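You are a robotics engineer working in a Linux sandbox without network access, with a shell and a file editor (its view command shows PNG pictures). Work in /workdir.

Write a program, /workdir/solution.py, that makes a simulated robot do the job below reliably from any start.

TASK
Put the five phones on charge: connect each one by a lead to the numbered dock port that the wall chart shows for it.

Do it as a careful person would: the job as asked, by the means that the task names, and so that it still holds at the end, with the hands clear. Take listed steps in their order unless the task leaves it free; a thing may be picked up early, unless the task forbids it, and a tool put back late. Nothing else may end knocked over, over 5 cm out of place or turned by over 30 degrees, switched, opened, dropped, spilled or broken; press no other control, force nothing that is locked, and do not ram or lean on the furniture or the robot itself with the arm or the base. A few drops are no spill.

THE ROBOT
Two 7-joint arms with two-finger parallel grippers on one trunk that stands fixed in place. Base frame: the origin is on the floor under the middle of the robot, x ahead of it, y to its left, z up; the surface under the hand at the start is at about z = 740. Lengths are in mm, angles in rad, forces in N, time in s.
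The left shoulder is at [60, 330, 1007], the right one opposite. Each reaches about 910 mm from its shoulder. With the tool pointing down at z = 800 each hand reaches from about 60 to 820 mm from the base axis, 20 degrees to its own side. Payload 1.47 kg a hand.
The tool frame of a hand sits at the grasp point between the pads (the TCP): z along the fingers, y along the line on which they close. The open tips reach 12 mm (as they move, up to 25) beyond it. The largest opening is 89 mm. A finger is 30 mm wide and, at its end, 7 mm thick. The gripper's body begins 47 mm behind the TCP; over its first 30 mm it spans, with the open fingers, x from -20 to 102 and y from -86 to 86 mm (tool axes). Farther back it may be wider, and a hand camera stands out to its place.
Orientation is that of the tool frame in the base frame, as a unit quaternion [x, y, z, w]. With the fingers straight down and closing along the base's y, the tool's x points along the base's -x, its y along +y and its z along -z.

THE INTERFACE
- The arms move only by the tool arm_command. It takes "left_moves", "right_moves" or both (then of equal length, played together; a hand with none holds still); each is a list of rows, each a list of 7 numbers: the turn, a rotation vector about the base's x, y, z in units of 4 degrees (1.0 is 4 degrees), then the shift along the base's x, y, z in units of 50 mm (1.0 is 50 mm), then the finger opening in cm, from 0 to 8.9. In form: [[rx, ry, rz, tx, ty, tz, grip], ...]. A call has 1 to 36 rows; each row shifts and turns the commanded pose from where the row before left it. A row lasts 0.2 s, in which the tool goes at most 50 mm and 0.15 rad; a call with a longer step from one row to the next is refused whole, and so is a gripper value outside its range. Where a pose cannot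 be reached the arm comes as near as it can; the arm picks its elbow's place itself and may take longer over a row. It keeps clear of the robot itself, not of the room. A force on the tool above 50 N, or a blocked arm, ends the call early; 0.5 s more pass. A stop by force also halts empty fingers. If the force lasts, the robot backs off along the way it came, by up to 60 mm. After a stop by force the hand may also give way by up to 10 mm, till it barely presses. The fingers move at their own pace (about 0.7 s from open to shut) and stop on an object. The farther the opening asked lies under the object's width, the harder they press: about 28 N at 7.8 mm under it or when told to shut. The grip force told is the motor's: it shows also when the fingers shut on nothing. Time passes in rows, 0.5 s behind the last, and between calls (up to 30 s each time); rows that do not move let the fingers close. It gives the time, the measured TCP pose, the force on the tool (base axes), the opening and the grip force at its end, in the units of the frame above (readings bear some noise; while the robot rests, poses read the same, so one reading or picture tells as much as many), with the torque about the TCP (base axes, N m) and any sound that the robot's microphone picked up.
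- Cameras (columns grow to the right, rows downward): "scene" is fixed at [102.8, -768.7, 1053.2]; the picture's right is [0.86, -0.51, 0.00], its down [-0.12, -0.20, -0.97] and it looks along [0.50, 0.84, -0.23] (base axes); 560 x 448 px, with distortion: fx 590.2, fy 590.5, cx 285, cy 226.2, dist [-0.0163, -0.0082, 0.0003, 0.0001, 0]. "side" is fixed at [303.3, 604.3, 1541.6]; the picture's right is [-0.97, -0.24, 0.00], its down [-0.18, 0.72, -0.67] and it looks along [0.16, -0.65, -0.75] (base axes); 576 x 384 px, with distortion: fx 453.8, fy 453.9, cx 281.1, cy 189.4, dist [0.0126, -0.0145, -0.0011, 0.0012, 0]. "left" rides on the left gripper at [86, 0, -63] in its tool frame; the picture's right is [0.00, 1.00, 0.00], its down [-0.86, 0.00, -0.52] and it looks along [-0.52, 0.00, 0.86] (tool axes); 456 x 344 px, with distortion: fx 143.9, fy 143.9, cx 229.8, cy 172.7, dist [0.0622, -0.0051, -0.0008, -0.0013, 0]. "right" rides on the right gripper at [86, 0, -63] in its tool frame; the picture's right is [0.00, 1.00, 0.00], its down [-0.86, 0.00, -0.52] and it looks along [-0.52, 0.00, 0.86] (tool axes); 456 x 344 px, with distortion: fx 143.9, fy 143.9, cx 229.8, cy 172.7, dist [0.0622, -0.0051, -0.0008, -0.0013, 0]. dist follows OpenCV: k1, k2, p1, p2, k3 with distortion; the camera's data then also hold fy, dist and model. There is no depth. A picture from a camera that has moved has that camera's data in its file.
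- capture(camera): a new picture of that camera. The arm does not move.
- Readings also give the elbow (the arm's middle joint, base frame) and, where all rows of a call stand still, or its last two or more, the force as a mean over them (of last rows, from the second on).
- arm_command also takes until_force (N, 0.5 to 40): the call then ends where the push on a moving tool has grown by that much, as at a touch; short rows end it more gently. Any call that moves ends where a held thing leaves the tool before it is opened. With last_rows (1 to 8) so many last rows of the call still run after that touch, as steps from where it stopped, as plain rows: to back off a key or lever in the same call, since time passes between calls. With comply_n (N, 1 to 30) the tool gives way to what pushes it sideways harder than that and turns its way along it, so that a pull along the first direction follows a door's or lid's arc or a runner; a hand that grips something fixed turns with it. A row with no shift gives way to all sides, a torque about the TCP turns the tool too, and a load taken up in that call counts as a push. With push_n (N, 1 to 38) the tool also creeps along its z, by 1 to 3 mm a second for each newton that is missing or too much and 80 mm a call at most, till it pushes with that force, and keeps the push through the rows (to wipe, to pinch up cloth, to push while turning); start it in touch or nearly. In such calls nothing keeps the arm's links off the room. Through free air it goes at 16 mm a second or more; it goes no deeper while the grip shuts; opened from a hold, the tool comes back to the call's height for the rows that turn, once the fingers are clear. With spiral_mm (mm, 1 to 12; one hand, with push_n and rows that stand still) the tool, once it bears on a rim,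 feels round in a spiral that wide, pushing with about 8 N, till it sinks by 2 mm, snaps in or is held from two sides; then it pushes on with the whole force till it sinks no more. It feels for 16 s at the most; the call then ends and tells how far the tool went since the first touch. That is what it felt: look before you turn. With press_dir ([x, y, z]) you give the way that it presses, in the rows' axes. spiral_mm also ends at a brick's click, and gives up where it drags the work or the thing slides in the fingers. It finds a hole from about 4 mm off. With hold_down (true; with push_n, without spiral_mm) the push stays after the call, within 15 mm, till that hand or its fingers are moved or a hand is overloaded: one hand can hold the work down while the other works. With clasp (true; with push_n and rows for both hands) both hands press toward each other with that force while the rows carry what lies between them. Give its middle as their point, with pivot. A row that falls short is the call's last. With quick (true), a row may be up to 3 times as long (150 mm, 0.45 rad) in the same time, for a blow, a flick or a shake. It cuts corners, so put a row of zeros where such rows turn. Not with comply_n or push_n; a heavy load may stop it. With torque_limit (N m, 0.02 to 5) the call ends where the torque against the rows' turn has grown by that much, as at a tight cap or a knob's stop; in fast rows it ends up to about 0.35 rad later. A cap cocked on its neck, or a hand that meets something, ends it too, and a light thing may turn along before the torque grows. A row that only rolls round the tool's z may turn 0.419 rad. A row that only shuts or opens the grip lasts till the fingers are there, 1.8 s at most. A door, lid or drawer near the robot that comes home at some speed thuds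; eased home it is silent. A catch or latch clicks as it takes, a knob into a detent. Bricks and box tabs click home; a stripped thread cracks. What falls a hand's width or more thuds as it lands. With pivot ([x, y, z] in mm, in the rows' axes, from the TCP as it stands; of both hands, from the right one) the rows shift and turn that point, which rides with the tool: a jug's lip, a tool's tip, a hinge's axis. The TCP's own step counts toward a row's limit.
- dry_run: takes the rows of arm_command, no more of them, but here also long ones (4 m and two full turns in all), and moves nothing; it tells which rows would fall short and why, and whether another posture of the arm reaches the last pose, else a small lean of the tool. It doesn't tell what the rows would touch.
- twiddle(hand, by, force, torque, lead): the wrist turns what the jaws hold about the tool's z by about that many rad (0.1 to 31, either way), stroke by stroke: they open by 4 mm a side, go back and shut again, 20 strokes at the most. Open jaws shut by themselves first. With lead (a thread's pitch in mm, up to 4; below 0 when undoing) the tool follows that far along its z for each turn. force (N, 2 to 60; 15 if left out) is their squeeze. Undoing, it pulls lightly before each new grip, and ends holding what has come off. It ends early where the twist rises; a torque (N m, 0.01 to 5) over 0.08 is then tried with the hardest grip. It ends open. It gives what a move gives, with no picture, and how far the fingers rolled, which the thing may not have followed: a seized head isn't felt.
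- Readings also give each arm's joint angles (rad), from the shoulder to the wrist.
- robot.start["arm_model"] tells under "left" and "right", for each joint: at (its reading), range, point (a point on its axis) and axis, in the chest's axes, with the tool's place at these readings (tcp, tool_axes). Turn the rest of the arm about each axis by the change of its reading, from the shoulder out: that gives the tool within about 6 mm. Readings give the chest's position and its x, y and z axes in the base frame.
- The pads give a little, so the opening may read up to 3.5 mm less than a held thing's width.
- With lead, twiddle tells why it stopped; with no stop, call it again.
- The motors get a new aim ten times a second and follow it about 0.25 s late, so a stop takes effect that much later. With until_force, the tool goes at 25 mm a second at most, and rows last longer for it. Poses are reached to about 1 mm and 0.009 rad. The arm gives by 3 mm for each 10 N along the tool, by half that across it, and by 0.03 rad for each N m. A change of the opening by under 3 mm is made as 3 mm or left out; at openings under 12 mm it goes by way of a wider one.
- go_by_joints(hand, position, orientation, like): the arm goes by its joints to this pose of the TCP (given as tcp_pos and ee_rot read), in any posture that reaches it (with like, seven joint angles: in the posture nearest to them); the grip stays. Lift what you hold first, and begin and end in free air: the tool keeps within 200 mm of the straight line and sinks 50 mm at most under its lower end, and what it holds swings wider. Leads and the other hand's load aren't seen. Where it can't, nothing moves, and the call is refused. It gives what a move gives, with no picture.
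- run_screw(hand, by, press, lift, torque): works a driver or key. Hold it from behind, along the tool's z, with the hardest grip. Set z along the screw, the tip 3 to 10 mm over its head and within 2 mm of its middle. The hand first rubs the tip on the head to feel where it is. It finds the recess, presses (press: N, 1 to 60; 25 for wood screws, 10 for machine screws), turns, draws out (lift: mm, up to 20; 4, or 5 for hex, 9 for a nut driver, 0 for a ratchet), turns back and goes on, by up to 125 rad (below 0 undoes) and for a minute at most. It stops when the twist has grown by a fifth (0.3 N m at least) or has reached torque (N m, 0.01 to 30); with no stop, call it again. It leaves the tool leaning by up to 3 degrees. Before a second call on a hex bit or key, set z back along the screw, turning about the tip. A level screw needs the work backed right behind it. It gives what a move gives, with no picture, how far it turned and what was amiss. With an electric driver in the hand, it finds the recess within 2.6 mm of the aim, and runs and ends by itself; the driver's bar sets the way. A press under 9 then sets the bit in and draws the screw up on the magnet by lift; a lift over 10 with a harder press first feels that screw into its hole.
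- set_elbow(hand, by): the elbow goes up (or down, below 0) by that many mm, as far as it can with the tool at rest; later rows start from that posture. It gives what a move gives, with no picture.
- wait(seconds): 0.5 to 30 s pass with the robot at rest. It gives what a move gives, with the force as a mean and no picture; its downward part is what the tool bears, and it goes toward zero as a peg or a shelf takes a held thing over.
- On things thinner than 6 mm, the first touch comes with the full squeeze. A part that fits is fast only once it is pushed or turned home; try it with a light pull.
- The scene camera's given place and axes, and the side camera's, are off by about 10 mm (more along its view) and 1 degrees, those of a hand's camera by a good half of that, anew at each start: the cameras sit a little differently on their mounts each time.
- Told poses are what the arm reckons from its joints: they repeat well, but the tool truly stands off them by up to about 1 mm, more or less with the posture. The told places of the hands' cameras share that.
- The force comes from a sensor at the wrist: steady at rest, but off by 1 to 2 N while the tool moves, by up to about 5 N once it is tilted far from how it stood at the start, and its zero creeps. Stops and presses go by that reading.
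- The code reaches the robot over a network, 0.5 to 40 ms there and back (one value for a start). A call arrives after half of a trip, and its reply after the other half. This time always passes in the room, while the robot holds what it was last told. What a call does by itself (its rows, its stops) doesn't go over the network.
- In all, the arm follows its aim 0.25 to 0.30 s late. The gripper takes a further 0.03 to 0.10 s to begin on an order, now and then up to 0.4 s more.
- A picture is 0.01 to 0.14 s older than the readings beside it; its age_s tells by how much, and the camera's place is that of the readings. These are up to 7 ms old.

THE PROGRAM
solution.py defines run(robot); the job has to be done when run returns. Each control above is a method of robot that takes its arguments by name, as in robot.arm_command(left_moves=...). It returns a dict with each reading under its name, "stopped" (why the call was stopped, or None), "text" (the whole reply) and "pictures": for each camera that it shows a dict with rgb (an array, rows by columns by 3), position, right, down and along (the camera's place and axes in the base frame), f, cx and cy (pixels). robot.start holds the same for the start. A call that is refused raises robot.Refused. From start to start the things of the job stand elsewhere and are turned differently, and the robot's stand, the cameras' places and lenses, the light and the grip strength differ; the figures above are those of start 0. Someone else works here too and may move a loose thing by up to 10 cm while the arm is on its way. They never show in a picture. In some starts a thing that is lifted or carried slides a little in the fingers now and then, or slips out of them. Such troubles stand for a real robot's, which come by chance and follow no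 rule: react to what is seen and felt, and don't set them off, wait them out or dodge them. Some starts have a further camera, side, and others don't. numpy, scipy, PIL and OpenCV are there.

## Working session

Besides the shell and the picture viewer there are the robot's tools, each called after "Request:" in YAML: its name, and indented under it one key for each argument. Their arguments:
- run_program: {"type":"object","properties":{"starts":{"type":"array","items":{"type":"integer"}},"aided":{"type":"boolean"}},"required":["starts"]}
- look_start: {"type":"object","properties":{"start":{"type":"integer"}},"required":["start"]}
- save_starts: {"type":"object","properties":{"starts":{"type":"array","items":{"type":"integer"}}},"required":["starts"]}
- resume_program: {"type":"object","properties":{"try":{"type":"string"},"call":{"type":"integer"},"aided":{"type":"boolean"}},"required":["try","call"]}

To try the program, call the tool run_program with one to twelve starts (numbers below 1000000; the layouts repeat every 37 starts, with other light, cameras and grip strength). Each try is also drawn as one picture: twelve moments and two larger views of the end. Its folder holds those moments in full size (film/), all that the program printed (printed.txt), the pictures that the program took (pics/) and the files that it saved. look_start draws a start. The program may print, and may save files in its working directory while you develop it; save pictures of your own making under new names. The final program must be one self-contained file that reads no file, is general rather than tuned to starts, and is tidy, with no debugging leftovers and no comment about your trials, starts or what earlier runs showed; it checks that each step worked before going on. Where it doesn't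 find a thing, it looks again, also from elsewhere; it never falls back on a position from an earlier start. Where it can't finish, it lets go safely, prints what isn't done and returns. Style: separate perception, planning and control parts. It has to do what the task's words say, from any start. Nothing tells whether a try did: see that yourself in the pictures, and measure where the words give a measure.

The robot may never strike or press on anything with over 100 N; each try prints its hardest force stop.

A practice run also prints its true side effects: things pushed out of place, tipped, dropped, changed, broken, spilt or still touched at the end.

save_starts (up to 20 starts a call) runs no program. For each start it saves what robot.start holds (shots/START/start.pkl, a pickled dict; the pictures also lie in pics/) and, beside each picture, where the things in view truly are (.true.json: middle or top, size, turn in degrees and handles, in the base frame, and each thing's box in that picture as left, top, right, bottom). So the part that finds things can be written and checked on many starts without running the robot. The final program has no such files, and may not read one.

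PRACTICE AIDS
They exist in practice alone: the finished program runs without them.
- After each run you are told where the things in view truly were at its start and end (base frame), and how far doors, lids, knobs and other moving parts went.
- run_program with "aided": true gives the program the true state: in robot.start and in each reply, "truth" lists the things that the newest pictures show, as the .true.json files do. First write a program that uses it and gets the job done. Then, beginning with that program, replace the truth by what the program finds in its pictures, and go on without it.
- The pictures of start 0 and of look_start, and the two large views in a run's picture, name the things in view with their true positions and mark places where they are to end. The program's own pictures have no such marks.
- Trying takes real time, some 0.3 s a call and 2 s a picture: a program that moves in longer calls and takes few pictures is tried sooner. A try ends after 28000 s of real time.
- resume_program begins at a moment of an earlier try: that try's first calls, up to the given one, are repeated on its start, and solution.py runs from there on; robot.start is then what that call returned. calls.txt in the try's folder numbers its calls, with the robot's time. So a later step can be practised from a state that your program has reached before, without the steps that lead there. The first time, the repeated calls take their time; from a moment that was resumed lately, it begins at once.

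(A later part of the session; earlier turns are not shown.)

View /workdir/tmp/b.png

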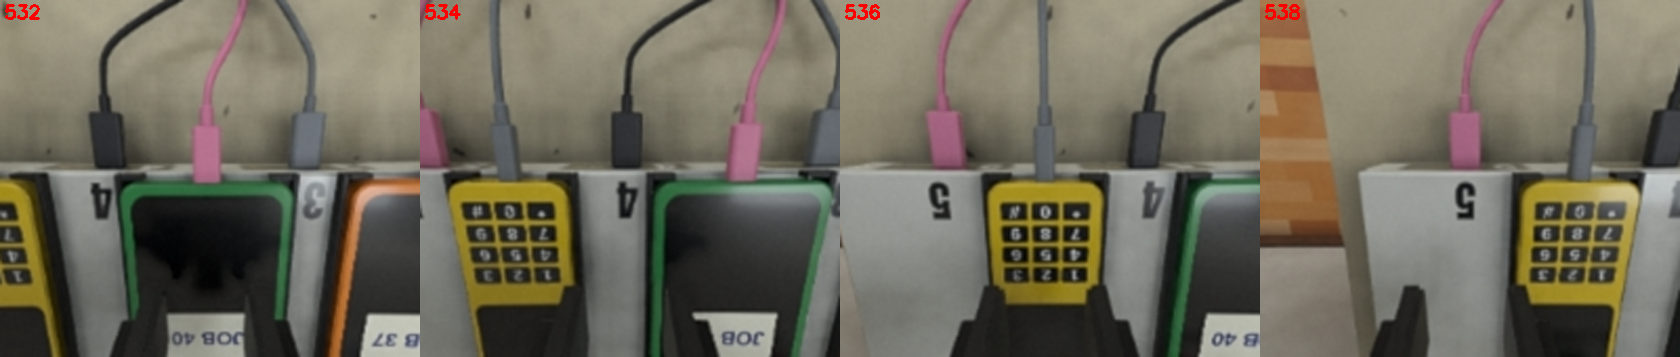

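```bash
cd /workdir && cat > t_sheet2.py <<'E'
import sys,glob,json,cv2,numpy as np
run=sys.argv[1]; out=sys.argv[2]; ns=[int(a) for a in sys.argv[3:]]
tiles=[]
for n in ns:
    f=glob.glob(f'runs/{run}/pics/{n:03d}_*.png')[0]; im=cv2.imread(f)
    c=cv2.resize(im[10:220,80:380],None,fx=1.6,fy=1.6,interpolation=cv2.INTER_CUBIC)
    cv2.putText(c,str(n),(4,18),0,0.6,(0,0,255),2); tiles.append(c)
while len(tiles)%4: tiles.append(0*tiles[0])
cv2.imwrite(out,np.vstack([np.hstack(tiles[i:i+4]) for i in range(0,len(tiles),4)]))
E
python t_sheet2.py 038_start309 tmp/a.png 326 334 349 374 393 413 435 460 462 470 477 494 && python t_sheet2.py 038_start309 tmp/b.png 510 526 531 535 537 551 571 589 603 623 638 650
```

```text
(no output)
```

View /workdir/tmp/a.png

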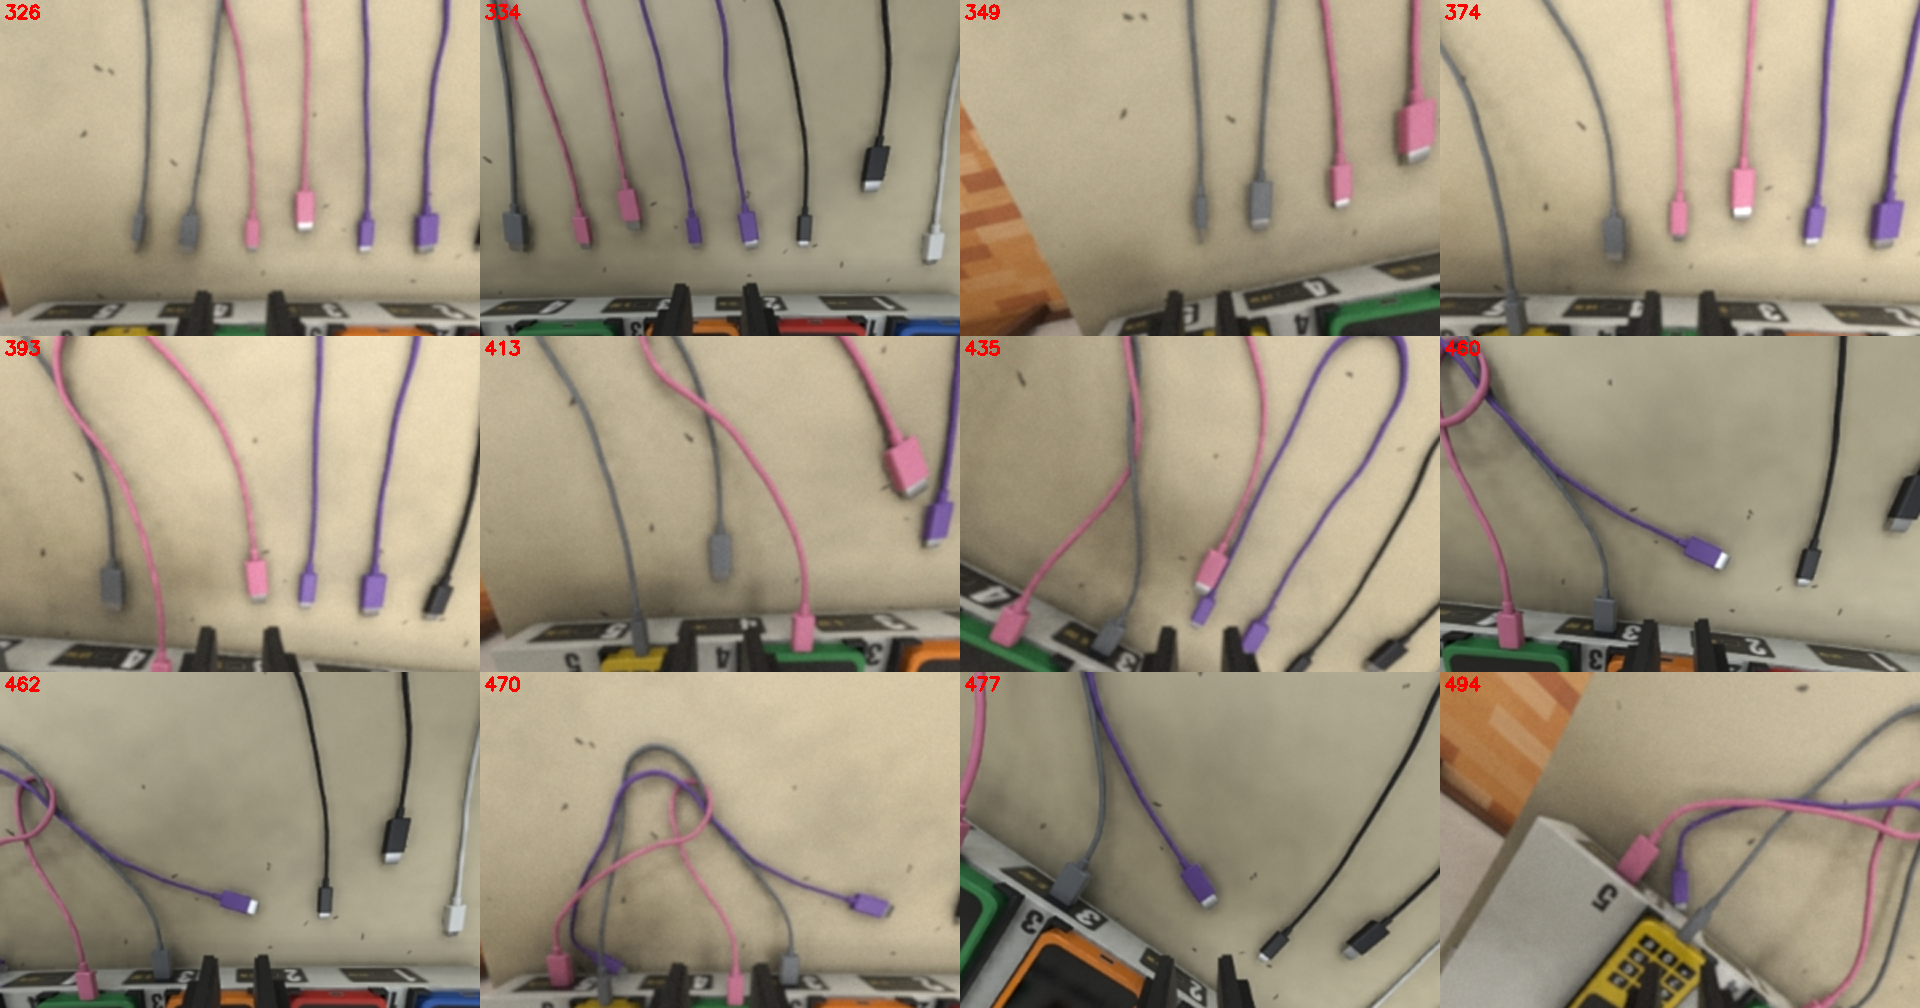

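View /workdir/tmp/b.png

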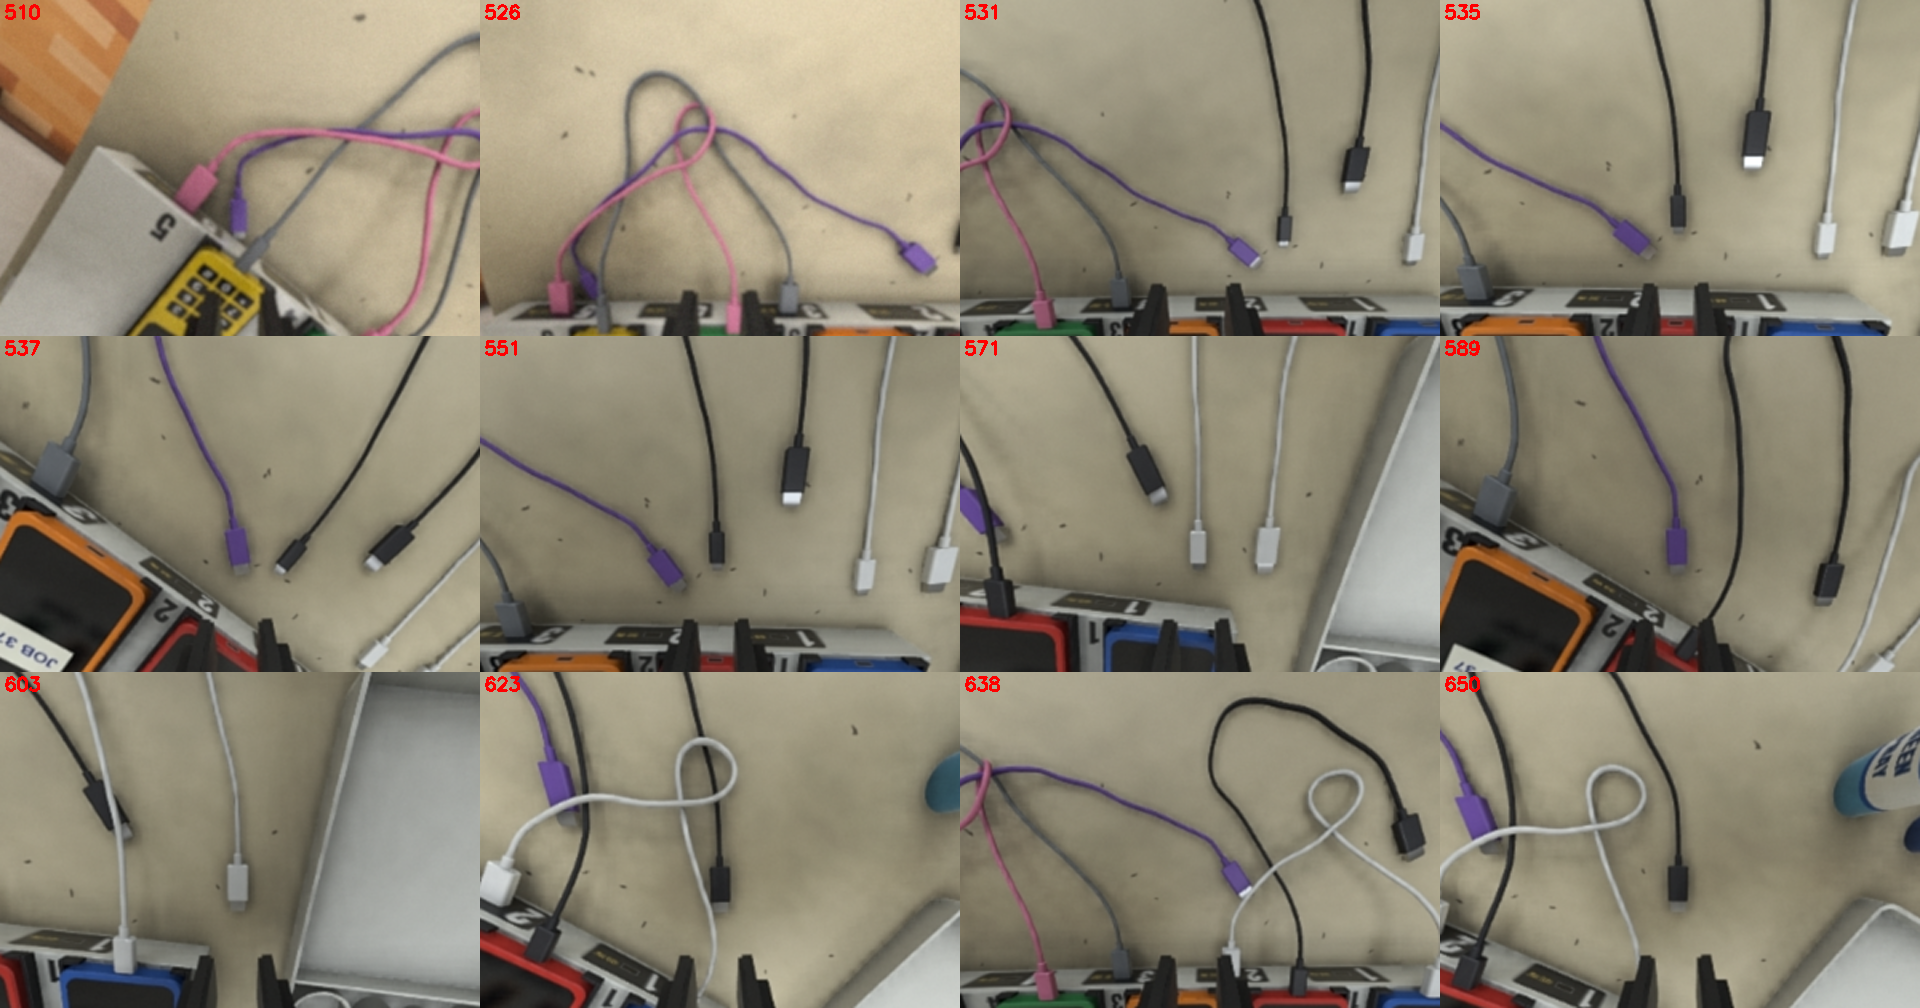

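```bash
cd /workdir && cat src/45_plugs.py src/60_control.py
```

```text
# ======================================================================================
# Perception: plugs and cords on the table
# ======================================================================================

@dataclass
class Plug:
    """A loose plug. `fit` tells how well the picture bears it out, up to 1; `cord` holds points behind it."""
    lead: Lead
    kind: PlugKind
    centre: np.ndarray
    yaw: float
    on_edge: bool = False
    fit: float = 0.0
    support: float = 0.0
    cord: np.ndarray = None

    @property
    def width(self):
        return self.kind.height if self.on_edge else self.kind.width

    @property
    def height(self):
        return self.kind.width if self.on_edge else self.kind.height

    @property
    def pose(self):
        return level_pose(*self.centre[:2], 0, self.yaw)

    @property
    def line(self):
        """Points along the plug and on along its cord."""
        return np.r_[self.pose.outer([[self.kind.front, 0, 0]]), self.cord]

    def y_at(self, x):
        """Where the plug, or its cord on its way back from the dock, passes this x."""
        xs, ys, _ = self.line.T
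        return np.interp(-x, np.maximum.accumulate(-xs), ys)


def colour_gap(rgb, colour, shades):
    """How far each pixel is from the nearest shade of a colour."""
    colour = np.float32(colour)
    shade = np.clip(rgb @ colour / (colour @ colour), *shades)
    return np.linalg.norm(rgb - shade[..., None] * colour, axis=-1)


def blend_likeness(colour, full):
    """From -1 to 1: how much each pixel looks like a colour blended into the table's, which is 1."""
    full = np.array(full) - 1
    share = (colour - 1) @ full / (full @ full)
    off = np.linalg.norm(colour - 1 - share[..., None] * full, axis=-1) / np.linalg.norm(full)
    return np.clip(5 * (share - 1.2 * off) - 0.6, -1, 1)


def disc(radius):
    return cv2.getStructuringElement(cv2.MORPH_ELLIPSE, (2 * round(radius) + 1,) * 2)


def without_specks(mask, least):
    parts, _ = ndimage.label(mask, np.ones((3, 3)))
    return mask & (np.bincount(parts.ravel())[parts] >= least)


def box_corners(low, high):
    return np.stack(np.meshgrid(*zip(low, high)), axis=-1).reshape(-1, 3)


class TableMap:
    """Images of a part of the table: rows run along x, columns along y."""

    def __init__(self, low, high, step, level):
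        self.low, self.high, self.step, self.level = np.array(low, float), np.array(high, float), step, level
        self.grid = plane_grid([*low, level], [0, 1, 0], [1, 0, 0], (self.high - self.low)[::-1], step)

    def cell(self, points):
        return np.float32((points[..., 1::-1] - self.low[::-1]) / self.step)

    def sample(self, image, points, outside=0.0):
        cells = self.cell(points)
        return cv2.remap(np.asarray(image, np.float32), cells[..., 0], cells[..., 1], cv2.INTER_LINEAR,
                         borderValue=outside)


class TablePatch(TableMap):
    """One view laid flat on the table.

    `colour` is relative to the bare table's. `evidence` holds, for each lead and for metal, a map
    that is near 1 on it, near -1 on bare table, and near 0 where something else is in the way.
    `traces` holds the same for the cords, which are so thin that their colour runs into the table's.
    """

    def __init__(self, view, low, high, step, hidden=(), level=4.5):
        super().__init__(low, high, step, level)
        self.eye = view.camera.origin
        rgb = view.sample(self.grid)
        seen = view.shows(self.grid) & (self.grid[..., 0] < -2) & (self.grid[..., 1] < CADDY_Y)
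        for corners in hidden:
            cover = np.zeros(seen.shape, np.uint8)
            cv2.fillConvexPoly(cover, cv2.convexHull(np.int32(self.cell(self.cast(corners)))), 1)
            seen &= cover == 0
        self.colour = rgb / self._table_colour(rgb, seen)

        table = colour_gap(self.colour, (1, 1, 1), TABLE_SHADES)
        gaps = {lead: colour_gap(self.colour, lead.colour, lead.shades) for lead in LEADS}
        nearest = np.min(list(gaps.values()), axis=0)
        strange = (table > 0.08) | (nearest < table)
        bulky = cv2.morphologyEx(np.uint8(strange & seen), cv2.MORPH_OPEN, disc(16 / step))
        bluish = seen & (self.colour[..., 0] < 0.65 * self.colour[..., 1]) & (self.colour[..., 2] > 0.5)
        bottle = cv2.erode(np.uint8(bluish), disc(2 / step))
        self.bottle = self.grid[bottle > 0][::10]
        self.known = seen & (cv2.dilate(bulky | cv2.dilate(bottle, disc(12 / step)), disc(4 / step)) == 0)
        self.taken = without_specks(self.known & (nearest < table), 40 / step ** 2)
        gaps["metal"] = colour_gap(self.colour, METAL_COLOUR, METAL_SHADES)
        self.evidence, self.traces = {}, {}
        for name, gap in gaps.items():
            own = np.clip(1.5 * (table - gap) / (table + gap + 0.01), -1, 1)
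            other = (nearest < 0.5 * table) & (gap > nearest + 0.05)
            self.evidence[name] = np.float32(np.where(self.known, np.where(other, -0.4, own), -0.1))
            if name in LEADS:
                thin = seen & (bulky == 0) & ~bluish & ~other
                trace = np.maximum(self.evidence[name], np.where(thin, blend_likeness(self.colour, name.colour), -1))
                self.traces[name] = cv2.GaussianBlur(np.float32(trace), (0, 0), 0.7 / step)

    def _table_colour(self, rgb, seen):
        """The colour that the bare table has in each place."""
        near = (seen & (np.linalg.norm(self.grid[..., :2] - self.eye[:2], axis=-1) < 150)
                & (np.abs(self.grid[..., 1] - PHONE_Y.mean()) < (BAYS + 1) * PITCH / 2) & (self.grid[..., 0] > -250))
        typical = np.median(rgb[near if near.any() else np.ones_like(seen)], axis=0)
        bare = np.float32(seen & (colour_gap(rgb / typical, (1, 1, 1), (0.7, 1.25)) < 0.045))
        bare = cv2.erode(bare, disc(1.5 / self.step))
        size = (round(30 / self.step),) * 2
        weight = cv2.blur(cv2.blur(bare, size), size)[..., None]
        return (cv2.blur(cv2.blur(rgb * bare[..., None], size), size) + 0.01 * typical) / (weight + 0.01)

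    def cast(self, points):
        """Where the camera sees points of the room against this patch."""
        ray = np.asarray(points, float) - self.eye
        return self.eye + ray * ((self.level - self.eye[2]) / ray[..., 2:])

    def slant(self, pose):
        """How obliquely the camera sees a place, along and across its heading."""
        return pose.inner(self.eye)[:2] / (self.eye[2] - self.level)

    def clutter(self, plug):
        """What else lies on the table, or above it, besides this plug and the traced part of its cord."""
        own = np.zeros(self.taken.shape, np.uint8)
        cv2.polylines(own, [np.int32(self.cell(plug.cord).round())], False, 1, round(7.5 / self.step))
        for _, start, end, half in plug_boxes(plug.kind, plug.on_edge, self.slant(plug.pose)):
            corners = plug.pose.outer(box_corners([start - 2.5, -half - 2.5, 0], [end + 2.5, half + 2.5, 0]))
            cv2.fillConvexPoly(own, cv2.convexHull(np.int32(self.cell(corners).round())), 1)
        found = self.taken & (own == 0)
        for lead in set(LEADS) - {plug.lead}:
            alien = np.uint8((self.evidence[lead] > 0.6) & (self.evidence[plug.lead] < 0))
            parts, count = ndimage.label(cv2.morphologyEx(alien, cv2.MORPH_OPEN, disc(0.8 / self.step)))
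            found |= (parts > 0) & (np.bincount(parts[own == 0], minlength=count + 1)[parts] > 40 / self.step ** 2)
        return found


class Mosaic(TableMap):
    """Patches joined into one map, with each place taken from the patch that sees it most steeply."""

    def __init__(self, patches):
        super().__init__(np.min([patch.low for patch in patches], axis=0),
                         np.max([patch.high for patch in patches], axis=0), patches[0].step, 0.0)
        best = np.argmin([np.linalg.norm(self.grid - patch.eye, axis=-1) - 1000 * patch.sample(patch.known, self.grid)
                          for patch in patches], axis=0)
        self.colour = np.choose(best[..., None], [patch.sample(patch.colour, self.grid) for patch in patches])
        self.traces = {lead: np.choose(best, [patch.sample(patch.traces[lead], self.grid) for patch in patches])
                       for lead in LEADS}


def plug_boxes(kind, on_edge, slant):
    """The plug's outline as boxes (is metal, from, to, half width), seen at a slant (along, across)."""
    width, height = (kind.height, kind.width) if on_edge else (kind.width, kind.height)
    tip_width, tip_height = (kind.tip_height, kind.tip_width) if on_edge else (kind.tip_width, kind.tip_height)
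    along, across = np.abs(slant) / 2
    rear, front = kind.rear - along * height, kind.front + along * height
    relief = min(kind.rear - RELIEF_LENGTH, rear - 1)
    return [(False, rear, front, width / 2 + across * height),
            (False, relief, rear, RELIEF_WIDTH / 2),
            (False, relief - 9, relief, CORD_WIDTH / 2),
            (True, front, max(kind.tip + along * tip_height, front + 1), tip_width / 2 + across * tip_height)]


def fit_plug(patch, lead, shapes, centre, yaws, reach, step):
    """For each shape (kind, on edge), the place within reach of `centre` that the patch best bears out."""
    count, margin = round(reach / step), round(36 / step)
    side = (2 * (count + margin) + 1) * step
    best = {}
    for yaw in yaws:
        frame = level_pose(*centre[:2], 0, yaw)
        grid = frame.outer(plane_grid([(step - side) / 2] * 2 + [0], [0, 1, 0], [1, 0, 0], (side, side), step))
        sums = [cv2.integral(patch.sample(patch.evidence[name], grid, -0.1)) for name in (lead, "metal")]
        for kind, on_edge in shapes:
            support, area = 0.0, 0.0
            for metal, start, end, half in plug_boxes(kind, on_edge, patch.slant(frame)):
                first, last = (margin + round(place / step + 0.5) for place in (start, end))
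                right, left = margin - round(half / step - 0.5), margin + round(half / step - 0.5) + 1
                corners = [sums[metal][row:row + 2 * count + 1, column:column + 2 * count + 1]
                           for row in (first, last) for column in (right, left)]
                weight = step ** 2 * (0.6 if metal else 1.0)
                support = support + weight * (corners[0] - corners[1] - corners[2] + corners[3])
                area += weight * (last - first) * (left - right)
            row, column = np.unravel_index(support.argmax(), support.shape)
            found = float(support[row, column])
            if (kind, on_edge) not in best or found > best[kind, on_edge].support:
                place = frame.outer([(row - count) * step, (column - count) * step, 0])
                best[kind, on_edge] = Plug(lead, kind, place, float(wrap(yaw)), on_edge, found / area, found)
    return list(best.values())


def plug_spots(patch, lead):
    """Places where the lead's colour is thicker than a cord, the best first."""
    size = round(8 / patch.step) | 1
    thick = cv2.blur(cv2.blur(patch.evidence[lead], (size, size)), (size, size))
    spots = []
    while len(spots) < 5 and thick.max() > 0.1:
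        spots.append(patch.grid[np.unravel_index(thick.argmax(), thick.shape)])
        thick[np.linalg.norm(patch.grid - spots[-1], axis=-1) < 18] = -1
    return spots


def find_plugs(patch, lead, shapes):
    """The best fit of each shape, facing either way, at each place that may hold a plug of this lead.

    The first stretch of cord behind a plug counts towards its support.
    """
    found = []
    for spot in plug_spots(patch, lead):
        rough = max(fit_plug(patch, lead, shapes, spot, np.arange(0, 360, 10), 10, 1.0), key=lambda plug: plug.support)
        for yaw in (rough.yaw, rough.yaw + 180):
            found += fit_plug(patch, lead, shapes, rough.centre, yaw + np.arange(-10, 11, 2), 5, 0.5)
    return [replace(plug, support=plug.support + 10 * len(with_cord(patch, plug, 32).cord))
            for plug in found if plug.fit > 0.22]


def joined_plug_corners(kind, socket):
    """The corners of the room that a plug takes up in its socket."""
    back = kind.travel - kind.tip + kind.rear - RELIEF_LENGTH
    half = np.array([0, kind.width / 2 + 3, kind.height / 2 + 2])
    return box_corners(socket - half + [back, 0, 0], socket + half)


def locate_ends(patches, lead, expected, doubted=()):
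    """The likeliest places of a lead's loose plugs, by kind. A plug that doesn't show is left out.

    `expected` maps each kind to the plug as last known, or to None. Places in `doubted` count less.
    """
    options = {kind: [(0.0, None, None)] for kind in expected}
    for patch in patches if expected else ():
        for plug in find_plugs(patch, lead, [(kind, False) for kind in expected]):
            before = expected[plug.kind]
            moved = 0.0 if before is None else np.linalg.norm(plug.centre - before.centre)
            doubts = sum(np.linalg.norm(plug.centre - place) < 12 for place in doubted)
            value = plug.support * np.interp(moved, [10, 60], [1, 0.7]) * 0.5 ** doubts
            if doubts < 3 and -TABLE_DEPTH < plug.centre[0] < -16:
                options[plug.kind].append((value / (1 + (patch.slant(plug.pose) ** 2).sum()), plug, patch))

    def worth(choice):
        plugs = [plug for _, plug, _ in choice if plug is not None]
        apart = np.linalg.norm(plugs[0].centre - plugs[1].centre) if len(plugs) == 2 else 50.0
        return sum(value for value, _, _ in choice) * np.interp(apart, [9, 10, 250, CORD_LENGTH], [0, 1, 1, 0.7])

    return {plug.kind: with_cord(patch, plug)
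            for _, plug, patch in max(product(*options.values()), key=worth) if plug is not None}


def measure_joint(view, lead, kind, seated_place):
    """The plug as it sits at its socket, or None if it isn't there."""
    patch = TablePatch(view, seated_place[:2] - [110, 90], seated_place[:2] + [30, 90], 0.5, level=seated_place[2])
    plug, = fit_plug(patch, lead, [(kind, False)], seated_place - [6, 0, 0], np.arange(-12, 13, 2), 10, 0.25)
    out, aside = seated_place[:2] - plug.centre[:2]
    return plug if plug.fit > 0.2 and abs(aside) < 5 and out < kind.travel + 2 else None


def measure_plug(patch, rough):
    """A plug that is roughly known, measured in a close view; it may turn out to lie on its edge."""
    kind = rough.kind
    shapes = [(kind, False)] + [(kind, True)] * (kind.width != kind.height)
    fits = fit_plug(patch, rough.lead, shapes, rough.centre, rough.yaw + np.arange(-5, 5.1, 1), 4, 0.25)
    return with_cord(patch, max(fits, key=lambda fit: fit.support))


def with_cord(table, plug, length=150.0, step=4.0):
    """The plug with points along its cord, from the relief on as far as it is seen on a map of the table."""
    likeness = table.traces[plug.lead]
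    paths = plug.pose.outer([[[plug.kind.rear - RELIEF_LENGTH, 0, 0]]])
    yaws, scores = np.array([plug.yaw + 180.0]), np.zeros(1)
    bends = np.arange(-18.0, 18.1, 4.5)
    for _ in range(round(length / step)):
        yaws = (yaws[:, None] + bends).ravel()
        paths = np.repeat(paths, len(bends), axis=0)
        ends = paths[:, -1:] + step * np.c_[np.cos(np.radians(yaws)), np.sin(np.radians(yaws)), 0 * yaws][:, None]
        scores = (scores[:, None] - (bends / 22) ** 2).ravel() + table.sample(likeness, ends)[:, 0]
        order = np.argsort(-scores)
        _, distinct = np.unique(np.c_[ends[:, 0, :2], yaws / 6][order].round(), axis=0, return_index=True)
        best = order[np.sort(distinct)[:150]]
        paths, yaws, scores = np.concatenate([paths, ends], axis=1)[best], yaws[best], scores[best]
    seen = np.cumsum(table.sample(likeness, paths[:1])[0] - 0.05)
    return replace(plug, cord=paths[0, :int(seen.argmax()) + 1])


def evenly(line, step):
    """Points at even steps along a line through these points."""
    lengths = np.r_[0, np.cumsum(np.linalg.norm(np.diff(line, axis=0), axis=1))]
    return np.transpose([np.interp(np.arange(0, lengths[-1], step), lengths, column) for column in line.T])


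def whole_lead(mosaic, ends):
    """Points along a lead, half a millimetre apart, from one of its plugs to the other."""
    halves = [evenly(with_cord(mosaic, plug, 0.62 * CORD_LENGTH).line, 1.0) for plug in ends]
    gap = np.linalg.norm(halves[0][:, None] - halves[1], axis=-1)
    length = gap + np.add.outer(*(np.arange(len(half)) for half in halves))
    out, back = np.unravel_index((gap + 0.3 * np.abs(length - LEAD_LENGTH)).argmin(), gap.shape)
    return evenly(np.r_[halves[0][:out + 1], halves[1][back::-1]], 0.5)


@dataclass(eq=False)
class Crossing:
    """A place where one lead lies on another."""
    upper: Lead
    lower: Lead
    sure: float         # how plain it is which one is on top, up to 1
    depth: dict         # how far along the cord it is from each plug, by the plug's lead and kind


def cross_leads(mosaic, lines):
    """Where two traced leads cross. The upper one keeps its colour there."""
    def sides(line, points):
        along, offset = np.diff(line, axis=0)[:, None], points - line[:-1, None]
        return np.sign(along[..., 0] * offset[..., 1] - along[..., 1] * offset[..., 0])

    def least_kept(colour, other_colour, index):
        own, foreign = np.median(colour, axis=0), np.median(other_colour, axis=0)
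        near = colour[max(index - 12, 0):index + 13]
        return ((near - foreign) @ (own - foreign)).min() / np.sum((own - foreign) ** 2)

    leads, (first, second) = list(lines), lines.values()
    colours = [mosaic.sample(mosaic.colour, line[None])[0] for line in (first, second)]
    crossings = []
    for i, j in np.argwhere(np.diff(sides(first, second), axis=1) * np.diff(sides(second, first), axis=1).T):
        over = least_kept(*colours, i) - least_kept(*colours[::-1], j)
        depth = {}
        for lead, index in zip(leads, (i, j)):
            depth[lead, WIDE], depth[lead, lead.phone_plug] = index / 2, (len(lines[lead]) - index) / 2
        crossings.append(Crossing(*(leads if over > 0 else leads[::-1]), min(abs(over) / 0.4, 1.0), depth))
    return crossings


def find_crossings(patches, plugs):
    """All crossings among the leads that have both their plugs on the table."""
    mosaic = Mosaic(patches)
    ends = {lead: sorted((plug for plug in plugs if plug.lead is lead), key=lambda plug: plug.kind is not WIDE)
            for lead in LEADS}
    lines = {lead: whole_lead(mosaic, pair) for lead, pair in ends.items() if len(pair) == 2}
    return [crossing for pair in combinations(lines.items(), 2) for crossing in cross_leads(mosaic, dict(pair))]

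# ======================================================================================
# Control
# ======================================================================================

ARM_STIFFNESS = 1.9         # N for each mm that a level push is commanded beyond a stop
SEATING_FORCE = 30.0


class Arm:
    """One arm, with its camera. Poses and forces are given in `frame`.

    Rows are relative to the commanded pose, so that pose is tracked as `aim`.
    """

    MAX_ROWS = 36
    MAX_TURN = 0.12

    def __init__(self, robot, side):
        self.robot, self.side = robot, side
        self.sign = 1 if side == "left" else -1
        self.kinematics = Kinematics(robot.start, side)
        self.reply = robot.start
        self.frame, self.mount = level_pose(0, 0, TABLE_HEIGHT, 0), np.zeros(6)
        self.aim = self.pose
        self.opening = min(self.width, 89.0)
        self.parked = False
        self.heard_pop = False
        self.table_heights = [0.7]

    def work_in(self, frame):
        self.aim, self.frame = frame.inverse() @ self.frame @ self.aim, frame

    def _call(self, control, **arguments):
        self.reply = control(**arguments)
        self.heard_pop |= self.heard("pop")

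    def _read(self, name):
        return self.reply[f"{self.side}_{name}"]

    @property
    def pose_in_base(self):
        return Pose(self._read("tcp_pos"), Rotation.from_quat(self._read("ee_rot")).as_matrix())

    @property
    def pose(self):
        return self.frame.inverse() @ self.pose_in_base

    @property
    def width(self):
        return float(self._read("width"))

    @property
    def force(self):
        return self.reply.get(f"{self.side}_mean force", self._read("contact_force")) @ self.frame.axes

    def heard(self, sound):
        return sound in str(self.reply.get("heard", ""))

    def room(self, poses):
        """How far the joints stay from their limits along the poses (rad); below 0 if out of reach."""
        found = [self.kinematics.posture(self.frame @ pose) for pose in poses]
        if None in found or any(np.abs(one[0] - two[0]).max() > 2.8 for one, two in zip(found, found[1:])):
            return -1.0
        return min(room for _, room in found)

    def strain(self, pose):
        """How far each joint is from its place in the easy posture for a pose (rad)."""
        found = self.kinematics.posture(self.frame @ pose)
        return np.full(7, np.inf) if found is None else np.abs(found[0] - self._read("joint angles"))

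    def _rows(self, poses, step):
        rows, last = [], self.aim
        for pose in poses:
            shift = self.frame.axes @ (pose.origin - last.origin)
            spin = self.frame.axes @ Rotation.from_matrix(pose.axes @ last.axes.T).as_rotvec()
            count = int(max(1, np.ceil(np.linalg.norm(shift) / step),
                            np.ceil(np.linalg.norm(spin) / self.MAX_TURN)))
            row = np.r_[np.degrees(spin) / 4 / count, shift / 50 / count, self.opening / 10]
            rows += [row.tolist()] * count
            last = pose
        return rows

    def move(self, *poses, step=35.0, opening=None, rest=0, pressing=False, mend=True, **options):
        """Go straight through the poses; tells whether the last one was reached without a stop."""
        if opening is not None:
            self.opening = float(np.clip(opening, 0, 89))
        rows = self._rows(poses, step) + [[0.0] * 6 + [self.opening / 10]] * rest
        for first in range(0, len(rows), self.MAX_ROWS):
            self._call(self.robot.arm_command, **{f"{self.side}_moves": rows[first:first + self.MAX_ROWS]}, **options)
            if self.reply["stopped"] or "out of reach" in self.reply["text"]:
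                self.aim = self.pose
                return False
        if poses:
            self.aim = poses[-1]
        if not pressing:
            goal, error = self.aim, self.pose.origin - self.aim.origin
            if np.linalg.norm(error) > 4.0:
                self.aim = self.pose
                return mend and self.move(goal, step=step, rest=rest, mend=False, **options)
            self.aim = goal.shifted(0.25 * error)
        return True

    def shift(self, by, **options):
        return self.move(self.aim.shifted(by), **options)

    def rise_to(self, height, **options):
        return self.aim.origin[2] >= height - 2 or self.move(self.aim.at_height(height), **options)

    def set_opening(self, opening, **options):
        self.move(opening=opening, rest=2, **options)

    def travel(self, pose):
        """Go through free air by the joints, into an easy posture; tells whether it got there."""
        goal = self.frame @ pose
        found = self.kinematics.posture(goal)
        if found is None:
            return False
        try:
            self._call(self.robot.go_by_joints, hand=self.side, position=goal.origin.tolist(),
                       orientation=Rotation.from_matrix(goal.axes).as_quat().tolist(), like=found[0].tolist())
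        except self.robot.Refused:
            return self.strain(pose)[6] < 2.0 and self.move(pose)
        arrived = not self.reply["stopped"] and np.linalg.norm(self.pose.origin - pose.origin) < 4.0
        self.aim = pose if arrived else self.pose
        return arrived

    def look(self):
        picture = self.robot.capture(camera=self.side)["pictures"][self.side]
        return View(picture, self.pose_in_base, self.width, self.frame, self.mount)


class Arms:
    """Both arms. One works over the table at a time, while the other waits at its side."""

    CLEAR_HEIGHT = 100.0        # of the TCP: the fingers pass over the dock and its cords
    TRAVEL_HEIGHT = 200.0

    def __init__(self, robot):
        self.left, self.right = Arm(robot, "left"), Arm(robot, "right")

    def __iter__(self):
        return iter((self.left, self.right))

    @property
    def busy(self):
        return self.right if self.left.parked else self.left

    def best_for(self, *poses):
        """The arm that goes through the poses most easily, or None."""
        rooms = {arm: arm.room(poses) for arm in self}
        middle = np.mean([pose.origin[1] for pose in poses])
        arm = max(rooms, key=lambda arm: min(rooms[arm], 0.3) + arm.sign * middle / 2000)
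        return arm if rooms[arm] > 0.03 else None

    def _above(self, arm, pose):
        """A pose at travelling height over this one, drawn back towards the robot if the arm needs that."""
        above = pose.at_height(max(pose.origin[2], self.TRAVEL_HEIGHT))
        choices = [above.shifted([-back, 0, 0]) for back in (0, 40, 80)]
        return next((choice for choice in choices if arm.room([choice.shifted([15, 0, 15])]) > 0), choices[-1])

    def _lift(self, arm):
        arm.rise_to(self.CLEAR_HEIGHT)
        if arm.aim.origin[2] < self.TRAVEL_HEIGHT - 2:
            arm.move(self._above(arm, arm.aim))

    def park(self, arm):
        if not arm.parked:
            self._lift(arm)
            rest = Pose([330, 500 * arm.sign, TABLE_HEIGHT + 280], hand_axes(30 * arm.sign))
            arm.parked = arm.travel(arm.frame.inverse() @ rest)

    def bring(self, arm, pose, opening=None):
        """Take an empty hand to a pose over the table; tells whether it got there."""
        self.park(self.right if arm is self.left else self.left)
        if not arm.parked:
            arm.rise_to(self.CLEAR_HEIGHT)
            if arm.strain(pose).max() < 1.3 and arm.move(pose, opening=opening, rest=1):
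                return True
            self._lift(arm)
        arm.parked = False
        return arm.travel(self._above(arm, pose)) and arm.move(pose, opening=opening, rest=1)


def touch_down(arm, height, force):
    """Lower the hand till it touches something; returns the height of the finger ends there."""
    arm.move(arm.aim.at_height(height + 6), step=5, until_force=force + 2)
    if not arm.reply["stopped"]:
        arm.move(arm.aim.at_height(height - 4), step=1.2, until_force=force)
    return arm.pose.origin[2] - FINGER_LENGTH


def feel_table(arm):
    """Set the finger ends down and just lift them again. Returns how much higher than usual they met something."""
    height = touch_down(arm, FINGER_LENGTH, 3.0)
    rest = height - np.median(arm.table_heights)
    if rest < CORD_WIDTH:
        arm.table_heights.append(height)
    arm.shift(0.7 * UP)
    return rest


def ease(arm, axes):
    """Let go of the push and the side loads, so that the hand merely holds what it grips."""
    arm.move(Pose(arm.pose.origin, axes), step=4, rest=2, pressing=True)


def push_home(arm, mouth, kind, depth=-3.0):
    """Push the held plug in, from `depth` on. At `mouth` its tip just meets the socket.

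    The hand gives way to side loads. Returns "home", or else "rim" or "jammed" with the hand drawn back.
    """
    start = mouth.shifted([depth, 0, 0])
    arm.move(start, step=5, rest=2)
    zero, felt, touch = arm.force, np.zeros(3), np.inf
    for stroke in (4,) + (3,) * 13:
        arm.shift([stroke, 0.35 * felt[1], 0.22 * felt[2]], step=1.5, rest=2, pressing=True)
        felt, depth = arm.force - zero, arm.pose.origin[0] - mouth.origin[0]
        if arm.heard("snap"):
            further = np.clip((SEATING_FORCE + felt[0]) / ARM_STIFFNESS, 0, 7)  # it clicks just short of the bottom
            arm.shift([further, 0, 0], step=1.5, rest=2, pressing=True)
            ease(arm, mouth.axes)
            return "home"
        touch = min(touch, depth) if -felt[0] > 2.5 else touch
        at_rim = depth - touch < 1.6 and depth < kind.travel - 2
        if -felt[0] > (19 if at_rim else 38) or depth > kind.travel + 5 or arm.width < kind.width - 4:
            break
    ease(arm, mouth.axes)
    arm.move(Pose([start.origin[0], *arm.aim.origin[1:]], start.axes), step=2, until_force=12)
    return "rim" if at_rim else "jammed"


def let_go(arm):
    """Open the fingers just enough and draw them back, without lifting a plug or a cord that clings to them."""
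    arm.set_opening(max(arm.width + 2 * FINGER_GAP, 13.0) if arm.opening == 0 else arm.opening)
    back = -arm.aim.axes[:, 2]
    arm.shift(9 * back, step=5, until_force=5)
    for retry, wider in enumerate((8, 6, 6, 12, 24)):
        clear = arm.aim.shifted(back * (Arms.CLEAR_HEIGHT + 5 - arm.aim.origin[2]) / back[2] - [3, 0, 0])
        if arm.move(clear, step=5, until_force=5, opening=arm.opening + wider):
            return
        if retry:
            arm.shift(np.clip(3 * arm.force * [1, 1, 0], -10, 10), step=4, until_force=5)


def lay_down(arm, hand, lift):
    """Bring what the hand holds low over the table to a new pose, and let go. Returns where that was."""
    above = max(arm.aim.origin[2], FINGER_LENGTH + lift)
    arm.move(arm.aim.at_height(above), hand.at_height(above), step=6, until_force=7)
    touch_down(arm, FINGER_LENGTH, 2.5)
    reached = arm.pose
    let_go(arm)
    return reached
```

```bash
cd /workdir && python t_sheet2.py 038_start309 tmp/a.png 678 693 705 721 758 774 788 805 816 831 842 864 876 899 910 928 && sed -n 432,460p runs/038_start309/calls.txt | tr '\n' ';'; cat dev/roll.py; ls dev; cat mk.py
```

```text
432 750.7 s arm_command;433 754.1 s arm_command;434 755.3 s arm_command;435 757.1 s arm_command;436 758.3 s arm_command;437 759.2 s arm_command;438 762.6 s arm_command;439 763.8 s arm_command;440 766.7 s go_by_joints;441 769.6 s go_by_joints;442 771.0 s arm_command;443 771.0 s capture;444 773.5 s arm_command;445 773.5 s capture;446 775.2 s arm_command;447 775.2 s capture;448 776.3 s arm_command;449 779.1 s go_by_joints;450 782.3 s go_by_joints;451 783.5 s arm_command;452 783.5 s capture;453 785.4 s arm_command;454 785.4 s capture;455 788.4 s arm_command;456 791.2 s go_by_joints;457 794.1 s go_by_joints;458 795.5 s arm_command;459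 795.5 s capture;460 799.3 s arm_command;

def resumed(robot):
    import pickle, glob
    if 'arm_model' not in robot.start:
        print('no model'); robot.start = dict(robot.start, arm_model=pickle.load(open(sorted(glob.glob('/workdir/shots/*/start.pkl'))[0], 'rb'))['arm_model'])
    job = Job(robot)
    for arm in job.arms: arm.rise_to(120)
    dock = job.find_dock()
    for arm in job.arms:
        arm.work_in(dock); job.calibrate_arm(arm); dock = arm.frame
    job.bays = [Bay(None, 0, w) for w in (8.3, 8.3, 8.3, 8.3, 3.5)]; job.port_of = [1, 3, 0, 4, 2]
    job.survey(*Job.SURVEY_ROWS[0]); job.survey(*Job.SURVEY_ROWS[2])
    T = {(l, k): job.arms.left.frame.inner(robot.truth[f'{k.name} {l.name} plug']['centre']) for l in LEADS for k in (WIDE, l.phone_plug)}
    fake = [Plug(l, l.phone_plug, T[l, l.phone_plug], 0.0) for l in LEADS]
    job.tasks = plan_tasks(job.bays, job.port_of, fake)
    for t in job.tasks:
        t.plug = None; t.joined = np.linalg.norm(T[t.lead, t.kind] - t.seated_place) < 5
    job.search()
    print([(str(t), t.joined) for t in job.tasks])
    return job


def dev_run(robot):
    job = resumed(robot)
    job.connect_all()
    job.finish()
__pycache__
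aided1.py
collect.py
dbg.py
exp.py
roll.py
roll2.py
skew.py
surv.py
wrap.py
import glob,sys
def source(): return '\n\n\n'.join(open(f).read().strip('\n') for f in sorted(glob.glob('/workdir/src/*.py')))+'\n'
open('/workdir/main.py','w').write(source())
if len(sys.argv)>1:
    open('/workdir/solution.py','w').write(source()+''.join(open(f'/workdir/dev/{a}.py').read() for a in sys.argv[1:] if a!='final'))
```

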